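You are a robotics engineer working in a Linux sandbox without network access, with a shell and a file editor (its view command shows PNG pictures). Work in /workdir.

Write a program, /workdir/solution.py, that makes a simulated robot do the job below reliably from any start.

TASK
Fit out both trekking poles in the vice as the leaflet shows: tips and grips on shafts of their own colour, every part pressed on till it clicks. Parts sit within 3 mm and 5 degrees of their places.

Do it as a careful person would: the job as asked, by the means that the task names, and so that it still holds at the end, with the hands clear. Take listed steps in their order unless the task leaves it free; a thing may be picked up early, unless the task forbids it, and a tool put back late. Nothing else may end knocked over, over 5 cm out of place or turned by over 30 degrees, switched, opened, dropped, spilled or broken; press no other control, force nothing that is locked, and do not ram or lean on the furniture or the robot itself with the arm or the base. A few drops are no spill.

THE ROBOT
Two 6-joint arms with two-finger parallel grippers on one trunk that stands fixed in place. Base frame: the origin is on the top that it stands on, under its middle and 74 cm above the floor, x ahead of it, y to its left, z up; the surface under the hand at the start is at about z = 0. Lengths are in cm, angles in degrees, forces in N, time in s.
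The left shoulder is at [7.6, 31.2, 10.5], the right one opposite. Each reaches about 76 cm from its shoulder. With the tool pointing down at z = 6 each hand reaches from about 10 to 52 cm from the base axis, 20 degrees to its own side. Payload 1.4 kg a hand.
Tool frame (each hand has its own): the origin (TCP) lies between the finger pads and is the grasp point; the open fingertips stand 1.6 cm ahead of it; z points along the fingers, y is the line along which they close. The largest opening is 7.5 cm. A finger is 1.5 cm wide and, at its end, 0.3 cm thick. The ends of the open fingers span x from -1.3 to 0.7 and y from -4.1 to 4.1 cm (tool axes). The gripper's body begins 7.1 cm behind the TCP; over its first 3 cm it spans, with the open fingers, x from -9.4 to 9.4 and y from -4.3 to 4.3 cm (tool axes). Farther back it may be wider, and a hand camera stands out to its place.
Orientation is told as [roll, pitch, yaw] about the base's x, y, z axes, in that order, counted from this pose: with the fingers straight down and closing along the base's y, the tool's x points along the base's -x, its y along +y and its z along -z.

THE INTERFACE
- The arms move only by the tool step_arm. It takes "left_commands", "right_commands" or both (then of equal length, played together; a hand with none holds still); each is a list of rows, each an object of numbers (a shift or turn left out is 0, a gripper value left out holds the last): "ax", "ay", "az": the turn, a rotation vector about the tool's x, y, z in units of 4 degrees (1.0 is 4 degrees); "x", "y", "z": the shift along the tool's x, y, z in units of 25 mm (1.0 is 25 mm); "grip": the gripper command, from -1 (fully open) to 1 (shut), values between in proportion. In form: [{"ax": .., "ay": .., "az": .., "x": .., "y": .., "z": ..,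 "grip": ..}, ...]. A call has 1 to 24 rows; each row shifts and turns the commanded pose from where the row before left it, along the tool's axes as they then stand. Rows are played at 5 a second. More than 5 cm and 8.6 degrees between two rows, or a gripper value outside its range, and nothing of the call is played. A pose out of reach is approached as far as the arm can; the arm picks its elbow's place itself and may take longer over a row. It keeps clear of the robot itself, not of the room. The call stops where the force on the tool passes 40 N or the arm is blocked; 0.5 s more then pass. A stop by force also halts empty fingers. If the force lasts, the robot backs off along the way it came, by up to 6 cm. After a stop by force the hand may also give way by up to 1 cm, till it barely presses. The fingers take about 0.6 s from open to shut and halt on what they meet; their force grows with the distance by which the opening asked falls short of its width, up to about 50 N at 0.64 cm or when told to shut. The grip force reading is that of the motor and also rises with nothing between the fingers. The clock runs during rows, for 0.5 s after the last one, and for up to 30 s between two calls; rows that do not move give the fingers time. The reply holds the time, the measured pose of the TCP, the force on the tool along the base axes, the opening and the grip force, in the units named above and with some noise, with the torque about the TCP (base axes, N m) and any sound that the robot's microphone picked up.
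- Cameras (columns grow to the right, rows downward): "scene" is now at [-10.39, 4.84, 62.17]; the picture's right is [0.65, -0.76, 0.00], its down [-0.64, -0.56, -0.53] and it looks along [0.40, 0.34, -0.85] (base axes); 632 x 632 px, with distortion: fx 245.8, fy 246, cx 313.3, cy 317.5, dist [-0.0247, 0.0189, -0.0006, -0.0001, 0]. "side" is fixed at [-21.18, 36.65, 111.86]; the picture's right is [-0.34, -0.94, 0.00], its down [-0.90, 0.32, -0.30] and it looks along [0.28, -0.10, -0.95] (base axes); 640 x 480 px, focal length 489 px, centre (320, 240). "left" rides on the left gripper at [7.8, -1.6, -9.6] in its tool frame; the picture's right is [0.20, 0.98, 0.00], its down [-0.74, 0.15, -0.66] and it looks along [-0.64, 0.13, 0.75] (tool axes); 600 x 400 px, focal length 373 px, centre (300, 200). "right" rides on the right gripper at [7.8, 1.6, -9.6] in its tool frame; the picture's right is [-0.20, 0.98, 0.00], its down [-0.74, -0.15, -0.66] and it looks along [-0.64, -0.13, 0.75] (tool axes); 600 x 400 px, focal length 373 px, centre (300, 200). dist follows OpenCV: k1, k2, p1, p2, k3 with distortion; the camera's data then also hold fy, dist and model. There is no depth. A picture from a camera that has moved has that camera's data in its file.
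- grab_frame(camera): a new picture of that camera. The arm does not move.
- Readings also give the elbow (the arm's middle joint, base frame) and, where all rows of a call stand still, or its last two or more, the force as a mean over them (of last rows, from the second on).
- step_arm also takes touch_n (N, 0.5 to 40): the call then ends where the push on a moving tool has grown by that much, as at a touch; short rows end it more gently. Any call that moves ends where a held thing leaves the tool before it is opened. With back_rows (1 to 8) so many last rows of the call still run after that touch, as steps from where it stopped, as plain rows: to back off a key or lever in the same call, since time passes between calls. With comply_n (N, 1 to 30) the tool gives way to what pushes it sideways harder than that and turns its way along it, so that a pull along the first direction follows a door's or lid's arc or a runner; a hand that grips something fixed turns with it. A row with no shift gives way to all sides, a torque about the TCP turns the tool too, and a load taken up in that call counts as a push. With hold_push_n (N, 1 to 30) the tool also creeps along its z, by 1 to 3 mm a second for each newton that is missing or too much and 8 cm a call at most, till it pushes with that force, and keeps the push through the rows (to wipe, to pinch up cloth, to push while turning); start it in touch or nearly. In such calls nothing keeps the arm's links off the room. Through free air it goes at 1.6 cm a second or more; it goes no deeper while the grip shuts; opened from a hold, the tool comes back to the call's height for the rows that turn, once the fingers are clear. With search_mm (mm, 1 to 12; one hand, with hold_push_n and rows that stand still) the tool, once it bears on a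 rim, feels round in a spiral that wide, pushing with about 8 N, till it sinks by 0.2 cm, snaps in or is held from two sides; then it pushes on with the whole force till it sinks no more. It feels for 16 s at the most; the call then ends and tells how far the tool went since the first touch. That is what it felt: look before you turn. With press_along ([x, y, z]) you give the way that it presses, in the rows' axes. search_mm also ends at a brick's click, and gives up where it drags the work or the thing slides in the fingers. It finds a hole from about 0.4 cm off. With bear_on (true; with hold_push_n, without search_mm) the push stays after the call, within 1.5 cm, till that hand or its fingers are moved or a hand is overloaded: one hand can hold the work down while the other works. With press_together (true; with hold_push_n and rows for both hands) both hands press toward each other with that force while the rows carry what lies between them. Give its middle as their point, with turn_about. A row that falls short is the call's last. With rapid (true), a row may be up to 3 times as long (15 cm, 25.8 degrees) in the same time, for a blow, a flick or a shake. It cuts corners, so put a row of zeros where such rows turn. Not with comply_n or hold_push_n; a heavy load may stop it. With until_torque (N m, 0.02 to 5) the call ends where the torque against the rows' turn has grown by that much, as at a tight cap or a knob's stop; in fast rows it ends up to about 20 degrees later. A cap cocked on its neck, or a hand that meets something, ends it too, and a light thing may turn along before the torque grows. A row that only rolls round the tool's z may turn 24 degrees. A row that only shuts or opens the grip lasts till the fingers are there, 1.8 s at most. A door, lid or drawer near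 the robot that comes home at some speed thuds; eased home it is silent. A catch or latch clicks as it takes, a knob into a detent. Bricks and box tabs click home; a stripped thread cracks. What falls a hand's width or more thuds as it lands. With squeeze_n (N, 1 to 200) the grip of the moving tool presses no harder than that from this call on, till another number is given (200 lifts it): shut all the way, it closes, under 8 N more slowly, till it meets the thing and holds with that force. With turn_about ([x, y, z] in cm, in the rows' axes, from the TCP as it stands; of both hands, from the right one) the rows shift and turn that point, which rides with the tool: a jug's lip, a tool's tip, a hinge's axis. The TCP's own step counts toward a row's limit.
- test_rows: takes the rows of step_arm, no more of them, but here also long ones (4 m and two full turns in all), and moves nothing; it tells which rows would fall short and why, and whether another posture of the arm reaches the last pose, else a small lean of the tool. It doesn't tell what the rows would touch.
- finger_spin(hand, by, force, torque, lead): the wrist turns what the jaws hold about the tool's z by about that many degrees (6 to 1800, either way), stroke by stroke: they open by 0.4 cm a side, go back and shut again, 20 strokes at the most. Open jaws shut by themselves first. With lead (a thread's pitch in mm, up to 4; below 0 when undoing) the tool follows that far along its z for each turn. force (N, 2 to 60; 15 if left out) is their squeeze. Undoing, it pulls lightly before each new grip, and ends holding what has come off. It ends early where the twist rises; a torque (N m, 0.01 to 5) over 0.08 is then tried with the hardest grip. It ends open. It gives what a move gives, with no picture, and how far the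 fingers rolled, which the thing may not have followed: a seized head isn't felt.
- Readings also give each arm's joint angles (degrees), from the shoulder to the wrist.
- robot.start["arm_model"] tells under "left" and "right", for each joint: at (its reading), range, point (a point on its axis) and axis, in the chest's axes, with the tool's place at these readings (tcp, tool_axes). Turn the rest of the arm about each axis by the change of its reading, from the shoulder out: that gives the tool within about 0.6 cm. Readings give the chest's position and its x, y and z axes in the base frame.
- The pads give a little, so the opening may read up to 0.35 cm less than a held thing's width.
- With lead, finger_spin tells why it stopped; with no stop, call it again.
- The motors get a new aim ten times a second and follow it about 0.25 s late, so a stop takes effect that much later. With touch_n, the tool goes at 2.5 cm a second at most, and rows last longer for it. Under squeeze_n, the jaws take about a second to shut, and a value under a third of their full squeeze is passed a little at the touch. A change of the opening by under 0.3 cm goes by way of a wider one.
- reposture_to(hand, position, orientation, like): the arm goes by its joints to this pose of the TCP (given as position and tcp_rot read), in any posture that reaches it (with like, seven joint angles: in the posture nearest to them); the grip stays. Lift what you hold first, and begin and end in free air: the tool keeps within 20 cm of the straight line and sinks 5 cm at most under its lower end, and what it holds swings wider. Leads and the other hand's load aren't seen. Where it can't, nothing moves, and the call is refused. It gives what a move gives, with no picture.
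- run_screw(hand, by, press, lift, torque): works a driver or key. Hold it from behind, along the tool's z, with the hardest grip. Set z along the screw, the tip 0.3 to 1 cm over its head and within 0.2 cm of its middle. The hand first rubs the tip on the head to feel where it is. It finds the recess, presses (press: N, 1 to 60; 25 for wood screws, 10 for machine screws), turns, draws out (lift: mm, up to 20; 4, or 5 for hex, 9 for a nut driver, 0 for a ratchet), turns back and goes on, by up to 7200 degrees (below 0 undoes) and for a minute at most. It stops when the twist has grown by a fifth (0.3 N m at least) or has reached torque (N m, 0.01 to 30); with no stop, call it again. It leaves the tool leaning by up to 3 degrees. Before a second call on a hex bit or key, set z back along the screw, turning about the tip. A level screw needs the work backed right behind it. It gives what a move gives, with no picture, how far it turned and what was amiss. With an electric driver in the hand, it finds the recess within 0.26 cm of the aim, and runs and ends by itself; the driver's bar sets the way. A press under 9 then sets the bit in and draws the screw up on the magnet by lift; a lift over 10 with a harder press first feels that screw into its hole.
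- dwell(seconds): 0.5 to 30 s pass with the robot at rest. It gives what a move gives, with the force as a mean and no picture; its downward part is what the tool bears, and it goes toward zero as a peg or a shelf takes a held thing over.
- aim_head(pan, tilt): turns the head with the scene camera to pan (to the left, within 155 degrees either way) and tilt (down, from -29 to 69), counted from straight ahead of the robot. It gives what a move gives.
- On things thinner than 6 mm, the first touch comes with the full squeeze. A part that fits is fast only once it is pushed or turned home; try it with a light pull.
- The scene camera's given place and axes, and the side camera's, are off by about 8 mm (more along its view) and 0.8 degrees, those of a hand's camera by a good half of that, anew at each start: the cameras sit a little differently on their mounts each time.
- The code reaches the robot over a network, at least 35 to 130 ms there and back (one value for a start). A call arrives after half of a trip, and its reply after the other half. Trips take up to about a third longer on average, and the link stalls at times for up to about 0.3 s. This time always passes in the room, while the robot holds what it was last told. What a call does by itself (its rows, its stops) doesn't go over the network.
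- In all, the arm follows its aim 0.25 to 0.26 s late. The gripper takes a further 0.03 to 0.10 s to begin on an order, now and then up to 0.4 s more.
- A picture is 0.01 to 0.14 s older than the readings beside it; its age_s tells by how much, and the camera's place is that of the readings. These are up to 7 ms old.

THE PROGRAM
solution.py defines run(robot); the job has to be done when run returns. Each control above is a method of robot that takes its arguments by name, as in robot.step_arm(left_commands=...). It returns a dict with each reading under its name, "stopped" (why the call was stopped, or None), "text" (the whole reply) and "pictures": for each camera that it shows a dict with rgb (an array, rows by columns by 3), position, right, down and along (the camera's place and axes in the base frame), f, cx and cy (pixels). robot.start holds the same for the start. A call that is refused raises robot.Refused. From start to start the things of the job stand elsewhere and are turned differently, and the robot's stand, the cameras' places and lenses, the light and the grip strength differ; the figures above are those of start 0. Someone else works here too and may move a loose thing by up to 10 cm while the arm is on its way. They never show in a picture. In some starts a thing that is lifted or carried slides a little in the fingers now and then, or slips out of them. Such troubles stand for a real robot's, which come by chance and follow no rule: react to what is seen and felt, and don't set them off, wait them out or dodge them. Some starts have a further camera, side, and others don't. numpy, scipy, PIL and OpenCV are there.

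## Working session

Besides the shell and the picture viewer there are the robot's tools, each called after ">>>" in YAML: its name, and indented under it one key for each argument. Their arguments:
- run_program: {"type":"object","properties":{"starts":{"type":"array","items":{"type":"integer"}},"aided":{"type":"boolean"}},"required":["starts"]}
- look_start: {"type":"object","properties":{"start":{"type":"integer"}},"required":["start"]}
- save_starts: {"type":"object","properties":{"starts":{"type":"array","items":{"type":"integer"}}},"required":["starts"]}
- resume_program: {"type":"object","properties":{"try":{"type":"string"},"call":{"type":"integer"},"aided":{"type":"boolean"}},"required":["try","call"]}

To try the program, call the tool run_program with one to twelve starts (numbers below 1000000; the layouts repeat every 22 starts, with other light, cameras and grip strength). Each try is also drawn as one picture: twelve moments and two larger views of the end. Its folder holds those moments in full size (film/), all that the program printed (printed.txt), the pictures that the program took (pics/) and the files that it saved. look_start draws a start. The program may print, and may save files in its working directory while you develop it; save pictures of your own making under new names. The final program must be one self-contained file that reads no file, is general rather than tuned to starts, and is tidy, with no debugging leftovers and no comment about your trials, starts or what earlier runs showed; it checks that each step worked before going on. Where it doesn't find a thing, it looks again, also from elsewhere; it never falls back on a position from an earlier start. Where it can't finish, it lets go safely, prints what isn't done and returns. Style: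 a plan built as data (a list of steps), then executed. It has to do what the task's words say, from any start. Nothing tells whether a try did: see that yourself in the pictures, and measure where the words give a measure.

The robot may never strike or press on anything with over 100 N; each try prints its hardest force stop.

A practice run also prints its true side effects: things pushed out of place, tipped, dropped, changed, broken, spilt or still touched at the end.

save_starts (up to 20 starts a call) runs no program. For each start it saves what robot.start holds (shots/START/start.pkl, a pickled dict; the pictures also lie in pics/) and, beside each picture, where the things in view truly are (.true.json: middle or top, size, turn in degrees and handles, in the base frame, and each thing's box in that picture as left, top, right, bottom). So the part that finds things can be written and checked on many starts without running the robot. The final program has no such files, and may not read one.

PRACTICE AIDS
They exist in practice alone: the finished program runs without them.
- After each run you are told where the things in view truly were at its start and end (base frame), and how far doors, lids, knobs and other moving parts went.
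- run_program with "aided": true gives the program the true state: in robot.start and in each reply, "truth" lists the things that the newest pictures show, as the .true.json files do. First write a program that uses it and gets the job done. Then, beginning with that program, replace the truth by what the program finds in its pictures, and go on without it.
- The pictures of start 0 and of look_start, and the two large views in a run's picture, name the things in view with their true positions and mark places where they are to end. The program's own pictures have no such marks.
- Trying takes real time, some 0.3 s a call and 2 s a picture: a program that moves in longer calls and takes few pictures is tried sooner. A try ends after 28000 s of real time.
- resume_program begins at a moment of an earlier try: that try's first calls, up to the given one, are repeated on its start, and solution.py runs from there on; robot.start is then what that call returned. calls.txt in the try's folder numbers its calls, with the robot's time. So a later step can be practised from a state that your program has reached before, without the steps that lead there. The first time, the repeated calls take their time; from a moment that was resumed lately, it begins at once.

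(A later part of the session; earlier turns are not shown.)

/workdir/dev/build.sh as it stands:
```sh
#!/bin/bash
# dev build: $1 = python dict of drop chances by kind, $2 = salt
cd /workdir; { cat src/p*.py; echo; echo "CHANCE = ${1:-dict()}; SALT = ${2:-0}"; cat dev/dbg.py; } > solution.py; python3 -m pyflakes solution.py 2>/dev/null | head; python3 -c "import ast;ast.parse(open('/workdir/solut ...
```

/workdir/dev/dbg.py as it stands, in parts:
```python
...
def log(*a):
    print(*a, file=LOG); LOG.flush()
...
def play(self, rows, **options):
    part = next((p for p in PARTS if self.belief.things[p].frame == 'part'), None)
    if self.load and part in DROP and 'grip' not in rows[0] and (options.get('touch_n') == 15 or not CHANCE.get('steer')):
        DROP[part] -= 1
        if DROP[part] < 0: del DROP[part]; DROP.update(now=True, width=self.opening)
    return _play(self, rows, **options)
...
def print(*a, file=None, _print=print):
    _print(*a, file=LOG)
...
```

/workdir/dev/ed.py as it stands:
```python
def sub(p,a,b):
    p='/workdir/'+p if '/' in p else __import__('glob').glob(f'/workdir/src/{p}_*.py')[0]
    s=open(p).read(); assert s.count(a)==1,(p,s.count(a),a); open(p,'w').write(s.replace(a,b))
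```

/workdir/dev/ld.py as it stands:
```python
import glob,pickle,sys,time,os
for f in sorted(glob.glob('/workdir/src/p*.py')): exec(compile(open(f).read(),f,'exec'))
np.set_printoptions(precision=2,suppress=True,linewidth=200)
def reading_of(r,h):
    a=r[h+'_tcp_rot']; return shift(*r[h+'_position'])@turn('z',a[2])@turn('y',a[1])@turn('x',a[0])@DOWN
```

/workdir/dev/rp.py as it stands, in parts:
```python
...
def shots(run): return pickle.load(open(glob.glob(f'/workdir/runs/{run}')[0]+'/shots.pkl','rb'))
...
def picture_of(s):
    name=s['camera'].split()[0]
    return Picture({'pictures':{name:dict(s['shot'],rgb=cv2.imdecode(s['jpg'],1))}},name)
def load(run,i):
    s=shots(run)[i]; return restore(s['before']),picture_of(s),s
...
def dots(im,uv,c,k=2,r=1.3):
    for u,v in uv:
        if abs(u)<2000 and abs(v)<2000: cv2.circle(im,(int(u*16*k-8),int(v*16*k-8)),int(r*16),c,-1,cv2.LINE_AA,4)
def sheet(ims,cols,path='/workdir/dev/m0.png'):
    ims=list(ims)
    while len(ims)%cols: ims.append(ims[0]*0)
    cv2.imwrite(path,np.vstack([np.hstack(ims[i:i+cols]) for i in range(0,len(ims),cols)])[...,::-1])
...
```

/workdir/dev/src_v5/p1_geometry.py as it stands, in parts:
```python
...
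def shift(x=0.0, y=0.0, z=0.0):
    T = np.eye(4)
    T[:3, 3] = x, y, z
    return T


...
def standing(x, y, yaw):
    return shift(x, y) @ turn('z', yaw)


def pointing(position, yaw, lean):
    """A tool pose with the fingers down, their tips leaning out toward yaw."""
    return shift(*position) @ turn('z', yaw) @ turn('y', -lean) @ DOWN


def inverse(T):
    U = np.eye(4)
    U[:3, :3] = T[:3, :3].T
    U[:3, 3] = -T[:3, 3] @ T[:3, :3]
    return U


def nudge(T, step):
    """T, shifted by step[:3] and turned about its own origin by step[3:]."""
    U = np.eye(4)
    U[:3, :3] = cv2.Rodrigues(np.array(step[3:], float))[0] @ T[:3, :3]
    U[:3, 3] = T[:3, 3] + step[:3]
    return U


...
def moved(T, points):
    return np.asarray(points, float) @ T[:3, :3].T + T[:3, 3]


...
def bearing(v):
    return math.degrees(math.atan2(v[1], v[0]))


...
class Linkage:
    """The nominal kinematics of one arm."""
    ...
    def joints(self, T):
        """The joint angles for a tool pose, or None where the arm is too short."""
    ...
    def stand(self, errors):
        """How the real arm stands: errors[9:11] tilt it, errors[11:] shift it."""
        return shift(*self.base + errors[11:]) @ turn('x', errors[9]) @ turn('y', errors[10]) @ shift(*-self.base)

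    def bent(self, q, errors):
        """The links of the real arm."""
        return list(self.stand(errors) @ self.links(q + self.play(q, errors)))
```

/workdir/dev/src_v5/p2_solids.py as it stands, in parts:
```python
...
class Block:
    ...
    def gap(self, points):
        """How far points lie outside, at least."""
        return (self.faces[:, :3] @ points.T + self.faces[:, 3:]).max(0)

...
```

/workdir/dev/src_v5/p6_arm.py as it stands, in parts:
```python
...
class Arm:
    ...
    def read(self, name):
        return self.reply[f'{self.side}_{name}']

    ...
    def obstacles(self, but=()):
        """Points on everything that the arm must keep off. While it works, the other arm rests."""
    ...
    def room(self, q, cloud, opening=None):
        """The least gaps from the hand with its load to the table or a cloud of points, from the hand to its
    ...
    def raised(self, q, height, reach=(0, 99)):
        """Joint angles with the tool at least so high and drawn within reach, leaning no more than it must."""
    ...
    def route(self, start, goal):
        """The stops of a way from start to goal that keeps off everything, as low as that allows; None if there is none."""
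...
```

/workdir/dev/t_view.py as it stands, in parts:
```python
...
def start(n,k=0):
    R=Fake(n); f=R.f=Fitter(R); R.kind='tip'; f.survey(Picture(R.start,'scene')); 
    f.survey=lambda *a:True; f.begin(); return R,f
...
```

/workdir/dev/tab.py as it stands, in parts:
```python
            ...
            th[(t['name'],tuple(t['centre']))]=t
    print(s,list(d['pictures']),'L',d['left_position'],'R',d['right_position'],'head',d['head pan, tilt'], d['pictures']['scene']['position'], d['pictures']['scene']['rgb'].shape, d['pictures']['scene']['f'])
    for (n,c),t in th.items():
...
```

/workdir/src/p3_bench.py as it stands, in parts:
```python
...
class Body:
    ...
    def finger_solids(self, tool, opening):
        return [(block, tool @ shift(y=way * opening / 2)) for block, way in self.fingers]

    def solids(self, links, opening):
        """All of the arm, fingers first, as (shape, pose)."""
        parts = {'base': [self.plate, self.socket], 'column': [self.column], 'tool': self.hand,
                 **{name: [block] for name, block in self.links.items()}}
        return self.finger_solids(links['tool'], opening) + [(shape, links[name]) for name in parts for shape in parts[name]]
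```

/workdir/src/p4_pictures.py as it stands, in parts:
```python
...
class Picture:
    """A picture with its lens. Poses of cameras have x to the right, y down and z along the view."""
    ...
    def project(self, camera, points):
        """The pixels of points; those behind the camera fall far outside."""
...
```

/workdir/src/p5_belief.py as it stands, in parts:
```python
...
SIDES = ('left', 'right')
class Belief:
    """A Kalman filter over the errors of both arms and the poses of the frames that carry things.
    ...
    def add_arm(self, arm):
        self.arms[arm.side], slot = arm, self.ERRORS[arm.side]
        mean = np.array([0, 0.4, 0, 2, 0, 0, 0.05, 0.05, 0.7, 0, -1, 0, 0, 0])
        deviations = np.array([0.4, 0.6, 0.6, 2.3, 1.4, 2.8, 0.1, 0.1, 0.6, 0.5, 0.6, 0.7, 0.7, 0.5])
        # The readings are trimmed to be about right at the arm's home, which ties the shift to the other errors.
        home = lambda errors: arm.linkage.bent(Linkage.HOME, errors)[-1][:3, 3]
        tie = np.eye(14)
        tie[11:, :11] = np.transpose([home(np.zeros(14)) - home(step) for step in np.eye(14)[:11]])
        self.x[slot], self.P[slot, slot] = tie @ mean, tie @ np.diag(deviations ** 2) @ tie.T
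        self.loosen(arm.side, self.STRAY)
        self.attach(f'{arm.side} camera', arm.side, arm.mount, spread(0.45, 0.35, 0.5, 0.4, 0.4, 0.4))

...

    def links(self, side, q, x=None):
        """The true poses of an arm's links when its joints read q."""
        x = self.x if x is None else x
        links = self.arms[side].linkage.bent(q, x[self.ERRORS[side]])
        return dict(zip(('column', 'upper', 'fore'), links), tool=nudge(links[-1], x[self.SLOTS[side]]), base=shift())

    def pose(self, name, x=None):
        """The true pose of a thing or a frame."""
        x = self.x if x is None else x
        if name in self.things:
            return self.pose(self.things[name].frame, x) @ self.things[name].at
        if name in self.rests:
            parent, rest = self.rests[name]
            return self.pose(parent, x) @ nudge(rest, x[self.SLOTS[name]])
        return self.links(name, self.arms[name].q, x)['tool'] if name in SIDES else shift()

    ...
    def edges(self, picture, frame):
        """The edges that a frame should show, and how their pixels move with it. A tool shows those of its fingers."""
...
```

>>> run_program:
  starts: [42,22,23,26,28,29]
  aided: true

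```text
start 42: the program ran to its end; ended at 596 s after 391 calls; force stops 0; side effects: none; picture: runs/021_start42/film.png
truly, at the start (base frame, cm): red pole tip middle [21.9, 3.3, 4.6], turned -105.0 degrees; mud basket middle [28.7, 7.7, 1.8], turned -105.0 degrees; rubber foot middle [22.5, 9.3, 2.8], turned -105.0 degrees; red pole grip middle [28.2, 1.6, 7.0], turned -105.0 degrees; grip cap middle [16.9, 7.2, 2.0], turned -105.0 degrees; blue pole tip middle [2.4, -53.8, 4.6], turned -87.0 degrees; mud basket middle [8.2, -59.5, 1.8], turned -87.0 degrees; rubber foot middle [1.7, -59.8, 2.8], turned -87.0 degrees; blue pole grip middle [8.9, -53.4, 7.0], turned -87.0 degrees; grip cap middle [-3.3, -56.5, 2.0], turned -87.0 degrees; leaflet middle [39.9, -33.2, 13.3], turned -82.0 degrees; left peg board middle [23.6, 5.9, 1.3], turned -105.0 degrees; right peg board middle [3.6, -56.7, 1.3], turned -87.0 degrees
truly, at the end (base frame, cm): red pole tip middle [16.0, -13.5, 9.5], turned 171.0 degrees; mud basket middle [16.0, -13.5, 7.9], turned -85.0 degrees; rubber foot middle [16.1, -13.4, 12.5], turned -107.0 degrees; red pole grip middle [16.0, -22.5, 10.5], turned -124.0 degrees; grip cap middle [16.0, -22.5, 16.5], turned -148.0 degrees; blue pole tip middle [16.0, -31.5, 9.5], turned 72.0 degrees; mud basket middle [16.0, -31.5, 7.9], turned -17.0 degrees; rubber foot middle [15.9, -31.5, 12.5], turned -32.0 degrees; blue pole grip middle [16.0, -40.5, 10.5], turned -51.0 degrees; grip cap middle [16.0, -40.5, 16.5], turned -17.0 degrees; leaflet middle [39.9, -33.2, 13.3], turned -82.0 degrees; left peg board middle [23.6, 5.9, 1.3], turned -105.0 degrees; right peg board middle [3.5, -56.7, 1.3], turned -87.0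 degrees

start 22: the program ran to its end; ended at 592 s after 380 calls; force stops 0; side effects: none; picture: runs/021_start22/film.png
truly, at the start (base frame, cm): red pole tip middle [8.2, 52.4, 4.6], turned -105.0 degrees; mud basket middle [15.0, 56.8, 1.8], turned -105.0 degrees; rubber foot middle [8.8, 58.4, 2.8], turned -105.0 degrees; red pole grip middle [14.4, 50.7, 7.0], turned -105.0 degrees; grip cap middle [3.2, 56.3, 2.0], turned -105.0 degrees; blue pole tip middle [17.2, -1.8, 4.6], turned -70.0 degrees; mud basket middle [24.4, -5.6, 1.8], turned -70.0 degrees; rubber foot middle [18.3, -7.8, 2.8], turned -70.0 degrees; blue pole grip middle [23.3, 0.4, 7.0], turned -70.0 degrees; grip cap middle [12.6, -6.1, 2.0], turned -70.0 degrees; leaflet middle [37.2, 34.2, 13.3], turned -86.0 degrees; left peg board middle [9.9, 55.0, 1.3], turned -105.0 degrees; right peg board middle [19.2, -4.3, 1.3], turned -70.0 degrees
truly, at the end (base frame, cm): red pole tip middle [16.0, 36.5, 9.4], turned 119.0 degrees; mud basket middle [16.0, 36.5, 7.8], turned -88.0 degrees; rubber foot middle [16.0, 36.5, 12.4], turned -129.0 degrees; red pole grip middle [16.0, 27.5, 10.5], turned -158.0 degrees; grip cap middle [16.0, 27.5, 16.5], turned 146.0 degrees; blue pole tip middle [16.1, 18.5, 9.5], turned -6.0 degrees; mud basket middle [16.0, 18.5, 7.9], turned -84.0 degrees; rubber foot middle [16.1, 18.4, 12.5], turned -61.0 degrees; blue pole grip middle [16.0, 9.5, 10.5], turned -68.0 degrees; grip cap middle [16.0, 9.5, 16.5], turned -54.0 degrees; left peg board middle [9.9, 55.0, 1.3], turned -105.0 degrees; leaflet middle [37.2, 34.2, 13.3], turned -86.0 degrees

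start 23: the program ran to its end; ended at 603 s after 413 calls; force stops 0; side effects: none; picture: runs/021_start23/film.png
truly, at the start (base frame, cm): red pole tip middle [17.3, 8.9, 4.6], turned -86.0 degrees; mud basket middle [22.4, 15.3, 1.8], turned -86.0 degrees; rubber foot middle [16.0, 14.8, 2.8], turned -86.0 degrees; red pole grip middle [23.8, 9.3, 7.0], turned -86.0 degrees; grip cap middle [11.4, 11.0, 2.0], turned -86.0 degrees; blue pole tip middle [23.5, -44.0, 4.6], turned -90.0 degrees; mud basket middle [29.0, -50.0, 1.8], turned -90.0 degrees; rubber foot middle [22.5, -50.0, 2.8], turned -90.0 degrees; blue pole grip middle [30.0, -44.0, 7.0], turned -90.0 degrees; grip cap middle [17.7, -46.5, 2.0], turned -90.0 degrees; right peg board middle [24.5, -47.0, 1.3], turned -90.0 degrees; left peg board middle [18.1, 12.0, 1.3], turned -86.0 degrees; leaflet middle [43.9, -7.2, 13.3], turned -83.0 degrees
truly, at the end (base frame, cm): red pole tip middle [16.0, -3.5, 9.4], turned -21.0 degrees; mud basket middle [16.0, -3.5, 7.8], turned -101.0 degrees; rubber foot middle [16.0, -3.5, 12.4], turned -94.0 degrees; red pole grip middle [16.0, -12.5, 10.5], turned -91.0 degrees; grip cap middle [16.0, -12.5, 16.5], turned -108.0 degrees; blue pole tip middle [16.0, -21.5, 9.4], turned 81.0 degrees; mud basket middle [16.0, -21.5, 7.8], turned 7.0 degrees; rubber foot middle [16.1, -21.5, 12.4], turned 5.0 degrees; blue pole grip middle [16.0, -30.5, 10.5], turned -90.0 degrees; grip cap middle [16.0, -30.5, 16.5], turned -79.0 degrees; right peg board middle [24.5, -47.0, 1.3], turned -90.0 degrees; leaflet middle [43.9, -7.2, 13.3], turned -83.0 degrees; left peg board middle [18.2, 12.0, 1.3], turned -86.0 degrees

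start 26: the program ran to its end; ended at 698 s after 455 calls; force stops 0; side effects: none; picture: runs/021_start26/film.png
truly, at the start (base frame, cm): red pole tip middle [7.5, 47.5, 4.6], turned -94.0 degrees; mud basket middle [13.4, 53.1, 1.8], turned -94.0 degrees; rubber foot middle [6.9, 53.5, 2.8], turned -94.0 degrees; red pole grip middle [14.0, 47.1, 7.0], turned -94.0 degrees; grip cap middle [1.9, 50.3, 2.0], turned -94.0 degrees; blue pole tip middle [22.2, -8.1, 4.6], turned -84.0 degrees; mud basket middle [28.3, -13.5, 1.8], turned -84.0 degrees; rubber foot middle [21.9, -14.2, 2.8], turned -84.0 degrees; blue pole grip middle [28.7, -7.4, 7.0], turned -84.0 degrees; grip cap middle [16.7, -11.3, 2.0], turned -84.0 degrees; leaflet middle [39.8, 23.0, 13.3], turned -91.0 degrees; right peg board middle [23.5, -11.0, 1.3], turned -84.0 degrees; left peg board middle [8.7, 50.4, 1.3], turned -94.0 degrees
truly, at the end (base frame, cm): red pole tip middle [16.1, 36.6, 9.4], turned -168.0 degrees; mud basket middle [16.0, 36.5, 7.8], turned -104.0 degrees; rubber foot middle [16.1, 36.6, 12.4], turned -134.0 degrees; red pole grip middle [16.0, 27.5, 10.5], turned -138.0 degrees; grip cap middle [16.0, 27.5, 16.5], turned 130.0 degrees; blue pole tip middle [16.0, 18.5, 9.4], turned -9.0 degrees; mud basket middle [16.0, 18.5, 7.8], turned -34.0 degrees; rubber foot middle [16.0, 18.4, 12.4], turned -63.0 degrees; blue pole grip middle [16.0, 9.5, 10.5], turned 9.0 degrees; grip cap middle [16.0, 9.5, 16.5], turned -73.0 degrees; left peg board middle [8.7, 50.4, 1.3], turned -94.0 degrees; leaflet middle [39.8, 23.0, 13.3], turned -91.0 degrees; right peg board middle [23.5, -11.0, 1.3], turned -84.0 degrees

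start 28: the program ran to its end; ended at 659 s after 436 calls; force stops 0; side effects: none; picture: runs/021_start28/film.png
truly, at the start (base frame, cm): red pole tip middle [25.8, 11.0, 4.6], turned -72.0 degrees; mud basket middle [29.2, 18.4, 1.8], turned -72.0 degrees; rubber foot middle [23.0, 16.4, 2.8], turned -72.0 degrees; red pole grip middle [32.0, 13.0, 7.0], turned -72.0 degrees; grip cap middle [19.5, 11.6, 2.0], turned -72.0 degrees; blue pole tip middle [15.2, -44.9, 4.6], turned -76.0 degrees; mud basket middle [22.0, -49.3, 1.8], turned -76.0 degrees; rubber foot middle [15.7, -50.9, 2.8], turned -76.0 degrees; blue pole grip middle [21.5, -43.2, 7.0], turned -76.0 degrees; grip cap middle [10.2, -48.7, 2.0], turned -76.0 degrees; right peg board middle [16.9, -47.5, 1.3], turned -76.0 degrees; left peg board middle [25.8, 14.2, 1.3], turned -72.0 degrees
truly, at the end (base frame, cm): red pole tip middle [16.0, -3.5, 9.4], turned -18.0 degrees; mud basket middle [16.0, -3.5, 7.8], turned 143.0 degrees; rubber foot middle [16.0, -3.5, 12.4], turned -73.0 degrees; red pole grip middle [16.0, -12.5, 10.5], turned -71.0 degrees; grip cap middle [16.0, -12.5, 16.5], turned -70.0 degrees; blue pole tip middle [15.9, -21.5, 9.4], turned 81.0 degrees; mud basket middle [16.0, -21.5, 7.8], turned 0.0 degrees; rubber foot middle [15.8, -21.5, 12.4], turned -85.0 degrees; blue pole grip middle [16.0, -30.5, 10.5], turned -51.0 degrees; grip cap middle [16.0, -30.5, 16.5], turned 40.0 degrees; leaflet middle [43.3, -18.3, 13.3], turned -85.0 degrees; right peg board middle [16.9, -47.5, 1.3], turned -76.0 degrees; left peg board middle [25.8, 14.2, 1.3], turned -72.0 degrees

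start 29: the program ran to its end; ended at 908 s after 614 calls; force stops 0; side effects: none; picture: runs/021_start29/film.png
truly, at the start (base frame, cm): red pole tip middle [24.4, 8.3, 4.6], turned -107.0 degrees; mud basket middle [31.4, 12.5, 1.8], turned -107.0 degrees; rubber foot middle [25.2, 14.3, 2.8], turned -107.0 degrees; red pole grip middle [30.7, 6.4, 7.0], turned -107.0 degrees; grip cap middle [19.6, 12.3, 2.0], turned -107.0 degrees; blue pole tip middle [11.4, -46.9, 4.6], turned -110.0 degrees; mud basket middle [14.5, -54.4, 1.8], turned -110.0 degrees; rubber foot middle [8.4, -52.2, 2.8], turned -110.0 degrees; blue pole grip middle [17.5, -49.0, 7.0], turned -110.0 degrees; grip cap middle [5.1, -47.3, 2.0], turned -110.0 degrees; leaflet middle [40.1, -29.3, 13.3], turned -99.0 degrees; left peg board middle [26.2, 10.9, 1.3], turned -107.0 degrees; right peg board middle [11.3, -50.0, 1.3], turned -110.0 degrees
truly, at the end (base frame, cm): red pole tip middle [16.0, -3.5, 9.5], turned -38.0 degrees; mud basket middle [16.0, -3.5, 7.9], turned 144.0 degrees; rubber foot middle [16.1, -3.4, 12.5], turned -97.0 degrees; red pole grip middle [16.0, -12.5, 10.5], turned -103.0 degrees; grip cap middle [19.6, 12.3, 2.0], turned -107.0 degrees; blue pole tip middle [16.1, -21.4, 9.4], turned 135.0 degrees; mud basket middle [16.0, -21.5, 7.8], turned 37.0 degrees; rubber foot middle [16.1, -21.4, 12.4], turned 34.0 degrees; blue pole grip middle [16.0, -30.5, 10.5], turned -60.0 degrees; grip cap middle [5.1, -47.3, 2.0], turned -110.0 degrees; leaflet middle [40.1, -29.3, 13.3], turned -99.0 degrees; left peg board middle [26.3, 10.9, 1.3], turned -107.0 degrees; right peg board middle [11.3, -50.0, 1.3], turned -110.0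 degrees
```

```bash
cd /workdir; cat > dev/tr.sh <<'E'
#!/bin/bash
# one line per run: the troubles
for d in "$@"; do echo "$(basename $d): $(grep -E '^(red|blue) \w+: |^Could|^Not|^While|MOVED|Traceback|INJECTED' $d/log.txt | cut -c1-70 | uniq -c | sed 's/^ *1 //; s/^ *//' | tr '\n' ';' | cut -c1-700)"; done
E
chmod +x dev/tr.sh; dev/tr.sh runs/021*; awk '/^take red cap/{c++} c==1' runs/021_start29/log.txt | cut -c1-170 | head -40
```

```text
021_start22: 
021_start23: 
021_start26: blue cap: it is not where it should be;
021_start28: blue foot: the blue foot has been moved;
021_start29: 20 red cap: there is no clear way;Could not fit the red cap: there is no clear way.;While giving up: there is no clear way;Not done: fit the red cap, fit the blue cap, take the hands clear;
021_start42: 
take red cap
route []
route []
route []
route []
route []
route []
route []
route []
route []
route []
route []
route []
route []
route []
route []
route []
TROUBLE in choose there is no clear way
TROUBLE in take there is no clear way
TROUBLE in take there is no clear way
red cap: there is no clear way
recover red cap
  #356 t=582 R 7 rows   [ 15.88 -30.55  15.55] F [ 0.4  0.2 -1.1] w 5.85 0.1 
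```

```bash
cd /workdir; export OMP_NUM_THREADS=1; grep -B14 -m1 "^take red cap" runs/021_start29/log.txt | cut -c1-170; grep -E "^  #" runs/021_start29/log.txt | sed -n '200,400p' | awk '$1>"#355"' | cut -c1-90 | head -8; cat > dev/t_rt.py <<'E'
exec(open('/workdir/dev/rp.py').read())
def who(s,q):
    B=s.belief; F=B.links(s.side,q); hand=s.body.finger_solids(F['tool'],s.opening)+[(b,F['tool']) for b in s.body.hand]+[(b,F[n]) for n,b in s.body.links.items()]
    return min((round(float(b.gap(moved(inverse(T)@T0,sh.cloud)).min()),1),'ffffffrmscUFL'[i],nm) for i,(b,T) in enumerate(hand) for nm,(sh,T0) in B.solids().items())
S=shots('021_start29'); B,pic,s=load('021_start29',len(S)-1); arm=B.arms['right']; cloud=arm.obstacles()
print(arm.q,arm.room(arm.q,cloud),who(arm,arm.q),B.pose('leaflet')[:2,3],bearing(B.pose('leaflet')[:3,0]),B.pose('vice')[:2,3])
for z in (15.5,18.5,22,25,28):
    q=arm.raised(arm.q,z); print(z,q,arm.room(q,cloud),who(arm,q))
poses = [standing(*arm.linkage.base[:2], yaw * arm.linkage.sign) @ pointing((19, 0, 22), 0, 15) for yaw in (55, 40, 25, 10, 0)]
for T in poses:
    q=arm.linkage.joints(T); print(q,arm.room(q,cloud),who(arm,q), arm.route(arm.q,q) is not None)
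E
python3 dev/t_rt.py
```

```text
    pic95 shading -0.12
    pic95 vice  [ 0.02  0.01 -0.02  0.04  0.01 -0.  ] ok 0.70 n=142 
  #333 t=550 R 1 rows {'touch_n': 15}  [ 15.78 -30.45  15.14] F [ 0.3 -0.3 -0.4] w 3.06 56.8 
    pic96 part  [ 0.   -0.   -0.    0.   -0.04 -0.  ] ok 1.00 n=114 
    pic96 shading -0.11
    pic96 vice  [ 0.02 -0.01 -0.02  0.03 -0.04 -0.01] ok 0.67 n=145 
press blue grip
  #335 t=555 R 16 rows {'touch_n': 12}  [ 15.63 -30.56  12.12] F [ 0.5 -0.6  0.1] w 3.06 57.0 
  #336 t=556 R 2 rows   [ 15.63 -30.58  11.94] F [ 0.  -0.5 -0.6] w 3.06 57.4 
  #337 t=557 R 2 rows   [ 15.56 -30.54  11.8 ] F [ 0.4 -0.3  5.8] w 3.06 56.9 {'heard': 'snap'}
  #338 t=558 R 1 rows  grip -0.55 [ 15.63 -30.48  11.71] F [-0.4 -1.3 -0.6] w 5.85 0.0 
  #339 t=559 R 2 rows   [ 15.82 -30.52  13.13] F [-1.2  0.4 -0.5] w 5.85 0.1 
    BELIEF blue grip [ 15.97 -30.23  10.52] foot 4.57 tilt 0.4 TRUE ([16.0, -30.5, 10.5], 0, [4.5, 16.4])
    pic97 vice  [ 0.18  0.04 -0.07  0.09 -0.06 -0.06] ok 0.83 n=283 {'blue foot': 0.4}
take red cap
  #495 t=768 R 4 rows   [ 15.82 -30.58  27.18] F [ 1.2 -0.6  0.2] w 5.85 0.0 
  #521 t=800 R 4 rows   [ 15.81 -30.71  27.77] F [ 0.3 -0.1 -1. ] w 5.85 0.1 
  #527 t=808 R 3 rows   [ 15.81 -30.71  27.79] F [-0.7 -0.2 -0.5] w 5.85 0.0 
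  #528 t=811 R 3 rows   [ 15.81 -30.71  27.79] F [-0.2 -0.1 -0.3] w 5.85 0.1 
  #529 t=815 R 3 rows   [ 15.81 -30.71  27.79] F [-1.5  0.2  0.1] w 5.85 0.2 
  #530 t=819 R 3 rows   [ 15.81 -30.71  27.79] F [ 0.3  0.6 -0.6] w 5.85 0.0 
  #546 t=837 R 3 rows   [ 15.81 -30.7   27.79] F [ 1.3 -0.1 -0.8] w 5.85 0.1 
  #547 t=841 R 3 rows   [ 15.81 -30.7   27.79] F [ 0.3 -0.1  0.2] w 5.85 0.1 
[ -0.85 -40.41 128.14  80.23  92.99   6.34] [1.29 1.73 0.78] (0.8, 'U', 'blue grip') [ 41.  -28.5] -8.00000000133781 [ 16.26 -16.72]
15.5 [ -3.41 -38.86 122.06  84.54  90.91   4.18] [1.29 2.27 0.79] (0.8, 'U', 'blue grip')
18.5 [ -0.31 -49.4  118.89  83.4   93.37   6.56] [1.23 3.08 0.84] (0.8, 'U', 'blue grip')
22 [  5.97 -53.27 112.93  83.83  98.22  10.93] [1.86 3.91 0.75] (0.8, 'U', 'blue grip')
25 [  6.25 -53.   106.49  84.8   97.8    8.66] [3.57 4.77 0.75] (0.8, 'U', 'blue grip')
28 [ -0.85 -40.41 128.14  80.23  92.99   6.34] [1.29 1.73 0.78] (0.8, 'U', 'blue grip')
[-55.   -17.27  96.08  86.19  90.    -0.  ] [5.   5.   1.04] (1.0, 'U', 'blue grip') False
[-40.   -17.27  96.08  86.19  90.     0.  ] [5.   5.   0.14] (0.1, 'U', 'blue grip') False
[-25.   -17.27  96.08  86.19  90.     0.  ] [5.   5.   0.08] (0.1, 'U', 'blue grip') True
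[-10.   -17.27  96.08  86.19  90.     0.  ] [5.   5.   0.59] (0.6, 'U', 'blue grip') True
[  0.   -17.27  96.08  86.19  90.    -0.  ] [5.   5.   0.63] (0.6, 'U', 'blue grip') True
```

```bash
cd /workdir; export OMP_NUM_THREADS=1; cat > dev/t_x.py <<'E'
exec(open('/workdir/dev/rp.py').read())
for run in sys.argv[1:]:
    S=shots(run)
    for i in (6,len(S)//2,len(S)-1):
        x=S[i]['before']['x']
        for side in SIDES:
            e=x[Belief.ERRORS[side]]
            if abs(e[0])>1e-6: print(run,i,side[0],np.round(e,1))
E
python3 dev/t_x.py 021_start29 021_start28 021_start23 020_start15; sed -n 62,127p src/p2_solids.py | grep -A8 "def gap"
```

```text
021_start29 6 l [ 0.1  0.2 -0.2 -1.1  0.4  0.3  0.   0.   0.6 -0.2 -0.8 -0.4  0.  -0. ]
021_start29 49 l [ 0.1  0.6 -0.3 -1.5 -0.4 -1.4  0.   0.   0.7  0.1 -0.9 -0.2  0.2  0.2]
021_start29 49 r [ 0.3  0.8 -0.2  6.5 -1.2  1.7 -0.   0.1  0.9  0.7 -0.7  2.8  0.  -0.5]
021_start29 97 l [-0.5  0.4 -0.2 -1.6 -0.3 -1.7  0.   0.1  0.7  0.  -0.9 -0.4  0.1  0.2]
021_start29 97 r [-0.4  0.9 -0.5  6.6 -1.4  0.8  0.   0.1  0.7  0.5 -0.8  3.   0.  -0.6]
021_start28 6 l [-0.1  0.2 -0.3 -2.8 -0.5  4.1  0.   0.   0.6 -0.3 -0.7 -1.2  0.1  0. ]
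021_start28 63 l [-0.2  0.9 -0.3 -3.6 -0.8  3.8  0.   0.   0.8 -0.2 -0.8 -1.3  0.1  0.3]
021_start28 63 r [-0.   0.4  0.   2.3  0.8 -0.3 -0.   0.1  0.8 -0.1 -0.5  1.3 -0.2 -0.1]
021_start28 125 l [-0.1  0.8 -0.3 -3.6 -0.8  3.6  0.   0.   0.8 -0.2 -0.8 -1.3  0.2  0.3]
021_start28 125 r [-0.   0.1 -0.2  2.5  0.7  0.   0.   0.1  0.4 -0.1 -0.6  1.3 -0.1 -0.2]
021_start23 6 l [ 0.2  0.4 -0.   1.6  0.1 -3.9  0.1  0.   0.7 -0.1 -0.8  0.7 -0.   0. ]
021_start23 60 l [ 0.2  0.4  0.4  1.1 -0.2 -4.9  0.   0.1  0.7 -0.1 -0.8  0.8  0.1  0.1]
021_start23 60 r [ 0.   0.8 -0.1  0.1  1.1  3.3  0.   0.   0.8  0.  -1.3  0.2  0.3 -0.1]
021_start23 119 l [ 0.2  0.4  0.4  1.1 -0.2 -4.9  0.   0.1  0.7 -0.1 -0.8  0.8  0.1  0.1]
021_start23 119 r [-0.   0.7 -0.2  0.3  1.1  3.4  0.   0.   0.6  0.  -1.4  0.2  0.3 -0.2]
020_start15 6 l [-0.   0.5  0.1  3.6  0.2 -2.5  0.1  0.1  0.7  0.1 -1.1  2.1 -0.4 -0.2]
020_start15 73 l [ 0.3  0.8  0.2  3.4 -0.2 -2.   0.   0.1  0.8  0.2 -1.3  2.2  0.  -0. ]
020_start15 73 r [ 0.1  0.7 -0.3  0.2  1.2 -0.  -0.   0.   0.6  0.  -0.4  0.3  0.1 -0. ]
020_start15 146 l [ 0.3  1.1  0.   3.3 -0.2 -2.1  0.   0.1  0.9  0.3 -1.3  2.2  0.1 -0. ]
020_start15 146 r [ 0.1  0.2 -0.2  0.2  1.3  0.1  0.   0.   0.7  0.  -0.5  0.4  0.1 -0.1]
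    def gap(self, points):
        """How far points lie outside, at least."""
        return (self.faces[:, :3] @ points.T + self.faces[:, 3:]).max(0)

    def hit(self, eye, rays):
        rate = rays @ self.planes[:, :3].T
        t = -(self.planes[:, :3] @ eye + self.planes[:, 3]) / np.where(rate == 0, 1e-12, rate)
        enter = np.where(rate < 0, t, -np.inf)
        near, far = enter.max(1), np.where(rate >= 0, t, np.inf).min(1)
```

```bash
cd /workdir; export OMP_NUM_THREADS=1; cat > dev/t_base.py <<'E'
exec(open('/workdir/dev/rp.py').read())
S=shots('021_start29'); B,_,s=load('021_start29',len(S)-1); st=pickle.load(open('/workdir/shots/29/start.pkl','rb')); ims=[]
print(list(st['pictures']), st['right_joint angles'], st['right_elbow'], st['right_position'])
arm=B.arms['right']; arm.q=arm.linkage.joints(reading_of(st,'right')); print(arm.q)
for cam in ('scene','side'):
  if cam not in st['pictures']: continue
  pic=Picture(st,cam)
  for mode in (0,1):
    im=cv2.resize(st['pictures'][cam]['rgb'],None,fx=3,fy=3,interpolation=cv2.INTER_CUBIC)
    L=B.links('right',arm.q)
    if mode: L=dict(L,**dict(zip(('column','upper','fore'),arm.linkage.links(arm.linkage.joints(L['tool'])))))
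    for sh,T in arm.body.solids(L,7.5):
        pts,_=sh.edges(moved(inverse(T),pic.given[:3,3]),0.4); dots(im,pic.project(pic.given,moved(T,pts)),(0,255,0),3,1.0)
    c=pic.project(pic.given,np.array([12,-30,16.]))*3; x,y=int(c[0]),int(c[1]); ims.append(cv2.resize(cv2.copyMakeBorder(im,500,500,500,500,0)[y:y+1000,x+100:x+900],(560,700)))
cv2.imwrite('/workdir/dev/m0.png',np.hstack(ims[:2])[...,::-1])
E
python3 dev/t_base.py
```

```text
['scene', 'right', 'left', 'side'] [11.5, 3.7, 0.0, 99.5, 76.4, 90.3, 11.8] [9.64, -29.78, 36.8] [30.11, -24.25, 13.02]
[11.5   3.71 99.52 76.42 90.28 11.9 ]
```

View /workdir/dev/m0.png

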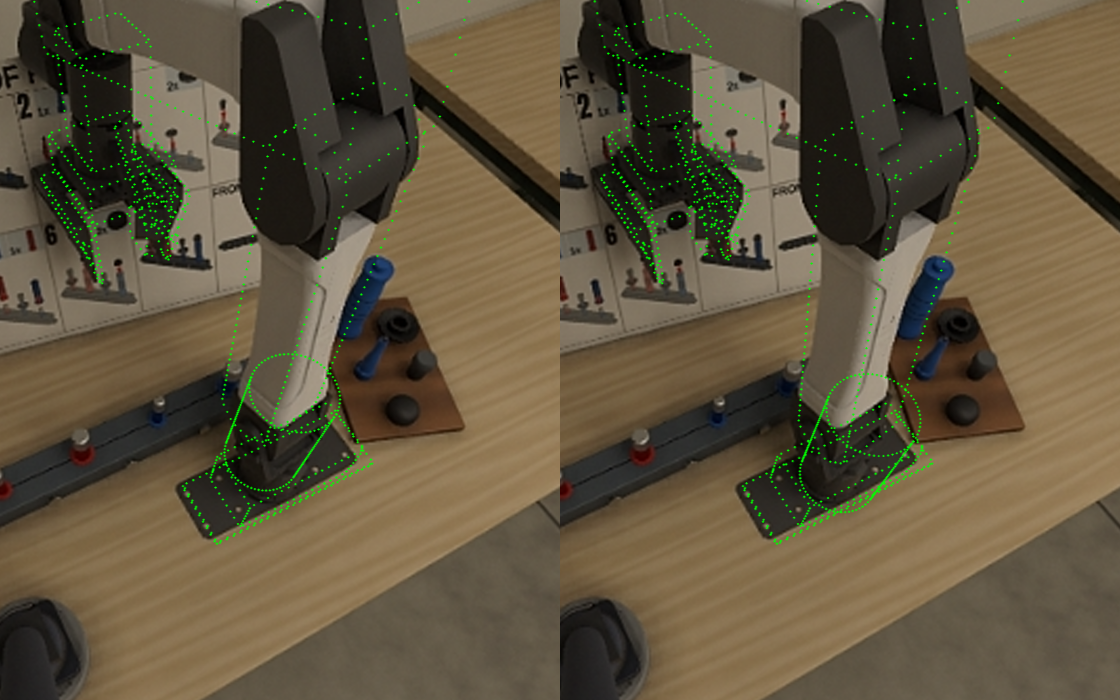

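```bash
cd /workdir; export OMP_NUM_THREADS=1; grep -n "links(" src/*.py | grep -v "linkage.links" ; python3 - <<'E'
exec(open('dev/ed.py').read())
sub('p5','''    def links(self, side, q, x=None):
        """The true poses of an arm's links when its joints read q."""
        x = self.x if x is None else x
        links = self.arms[side].linkage.bent(q, x[self.ERRORS[side]])
        return dict(zip(('column', 'upper', 'fore'), links), tool=nudge(links[-1], x[self.SLOTS[side]]), base=shift())
''','''    def tool(self, side, q, x):
        """The true pose of a tool when the joints read q."""
        return nudge(self.arms[side].linkage.bent(q, x[self.ERRORS[side]]), x[self.SLOTS[side]])

    def links(self, side, q):
        """The true poses of an arm's links when its joints read q."""
        linkage, tool = self.arms[side].linkage, self.tool(side, q, self.x)
        true = linkage.joints(tool)
        return dict(zip(('column', 'upper', 'fore'), linkage.links(q if true is None else true)), tool=tool, base=shift())
''')
sub('p5',"return self.links(name, self.arms[name].q, x)['tool'] if name in SIDES else shift()","return self.tool(name, self.arms[name].q, x) if name in SIDES else shift()")
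sub('p5',"arm.linkage.bent(Linkage.HOME, errors)[-1][:3, 3]","arm.linkage.bent(Linkage.HOME, errors)[:3, 3]")
sub('p1','''        """How the real arm stands: errors[9:11] tilt it, errors[11:] shift it."""''','''        """How the readings as a whole are askew: errors[9:11] tilt them, errors[11:] shift them."""''')
sub('p1','''        """The links of the real arm."""
        return list(self.stand(errors) @ self.links(q + self.play(q, errors)))''','''        """The real pose of the tool."""
        return self.stand(errors) @ self.links(q + self.play(q, errors))[-1]''')
E
python3 dev/t_rt.py; python3 - <<'E'
import glob,pickle,numpy as np
# spread of the arm errors over all runs
E=[]
for d in sorted(glob.glob('/workdir/runs/0[12]*/shots.pkl')):
    if d<'/workdir/runs/012': continue
    S=pickle.load(open(d,'rb')); x=S[-1]['before']['x']
    if len(x)==82:
        for sl in (slice(54,68),slice(68,82)):
            if abs(x[sl][0])>1e-6: E.append(np.r_[x[sl],int(d.split('start')[1].split('/')[0])])
E=np.array(E); np.set_printoptions(precision=1,suppress=True,linewidth=200); print(len(E)); print(E.min(0)); print(E.max(0)); print(E[np.argsort(-np.abs(E[:,3]))[:6]])
E
```

```text
src/p1_geometry.py:133:    def links(self, q):
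src/p1_geometry.py:178:        return list(self.stand(errors) @ self.links(q + self.play(q, errors)))
src/p5_belief.py:55:    def links(self, side, q, x=None):
src/p5_belief.py:69:        return self.links(name, self.arms[name].q, x)['tool'] if name in SIDES else shift()
src/p6_arm.py:31:        return self.body.solids(self.belief.links(self.side, q), self.opening)
src/p6_arm.py:119:        body, links = self.body, self.belief.links(self.side, q)
[ -0.85 -40.41 128.14  80.23  92.99   6.34] [1.29 2.15 3.42] (1.3, 'f', 'blue grip') [ 41.  -28.5] -8.00000000133781 [ 16.26 -16.72]
15.5 [ -3.41 -38.86 122.06  84.54  90.91   4.18] [1.29 3.1  3.43] (1.3, 'f', 'blue grip')
18.5 [ -0.31 -49.4  118.89  83.4   93.37   6.56] [1.23 3.3  3.7 ] (1.2, 'f', 'blue grip')
22 [  5.97 -53.27 112.93  83.83  98.22  10.93] [1.86 4.3  3.62] (1.9, 'f', 'blue grip')
25 [  6.25 -53.   106.49  84.8   97.8    8.66] [3.57 5.   3.62] (3.6, 'U', 'blue grip')
28 [ -0.85 -40.41 128.14  80.23  92.99   6.34] [1.29 2.15 3.42] (1.3, 'f', 'blue grip')
[-55.   -17.27  96.08  86.19  90.    -0.  ] [5.   5.   2.73] (2.7, 'U', 'blue grip') True
[-40.   -17.27  96.08  86.19  90.     0.  ] [5.   5.   1.88] (1.9, 'U', 'blue grip') True
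[-25.   -17.27  96.08  86.19  90.     0.  ] [5.   5.   2.65] (2.6, 'U', 'blue grip') True
[-10.   -17.27  96.08  86.19  90.     0.  ] [5.  5.  3.3] (3.3, 'U', 'blue grip') True
[  0.   -17.27  96.08  86.19  90.    -0.  ] [5.   5.   3.38] (3.4, 'U', 'blue grip') TrueTraceback (most recent call last):
  File "<stdin>", line 6, in <module>
KeyError: 'before'
```

```bash
cd /workdir; export OMP_NUM_THREADS=1; python3 - <<'E'
import glob,pickle,numpy as np
E=[]
for d in sorted(glob.glob('/workdir/runs/0[12]*/shots.pkl')):
    if d<'/workdir/runs/012': continue
    S=pickle.load(open(d,'rb'))
    if 'before' not in S[-1]: continue
    x=S[-1]['before']['x']
    if len(x)==82:
        for sl in (slice(54,68),slice(68,82)):
            if abs(x[sl][0])>1e-6: E.append(np.r_[x[sl],int(d.split('start')[1].split('/')[0])])
E=np.array(E); np.set_printoptions(precision=1,suppress=True,linewidth=200); print(len(E)); print(E.min(0)); print(E.max(0)); print(E.mean(0)); print(E.std(0)); print(E[np.argsort(-np.abs(E[:,3]))[:4]])
E
dev/build.sh
```

```text
Traceback (most recent call last):
  File "<stdin>", line 6, in <module>
IndexError: list index out of range
```

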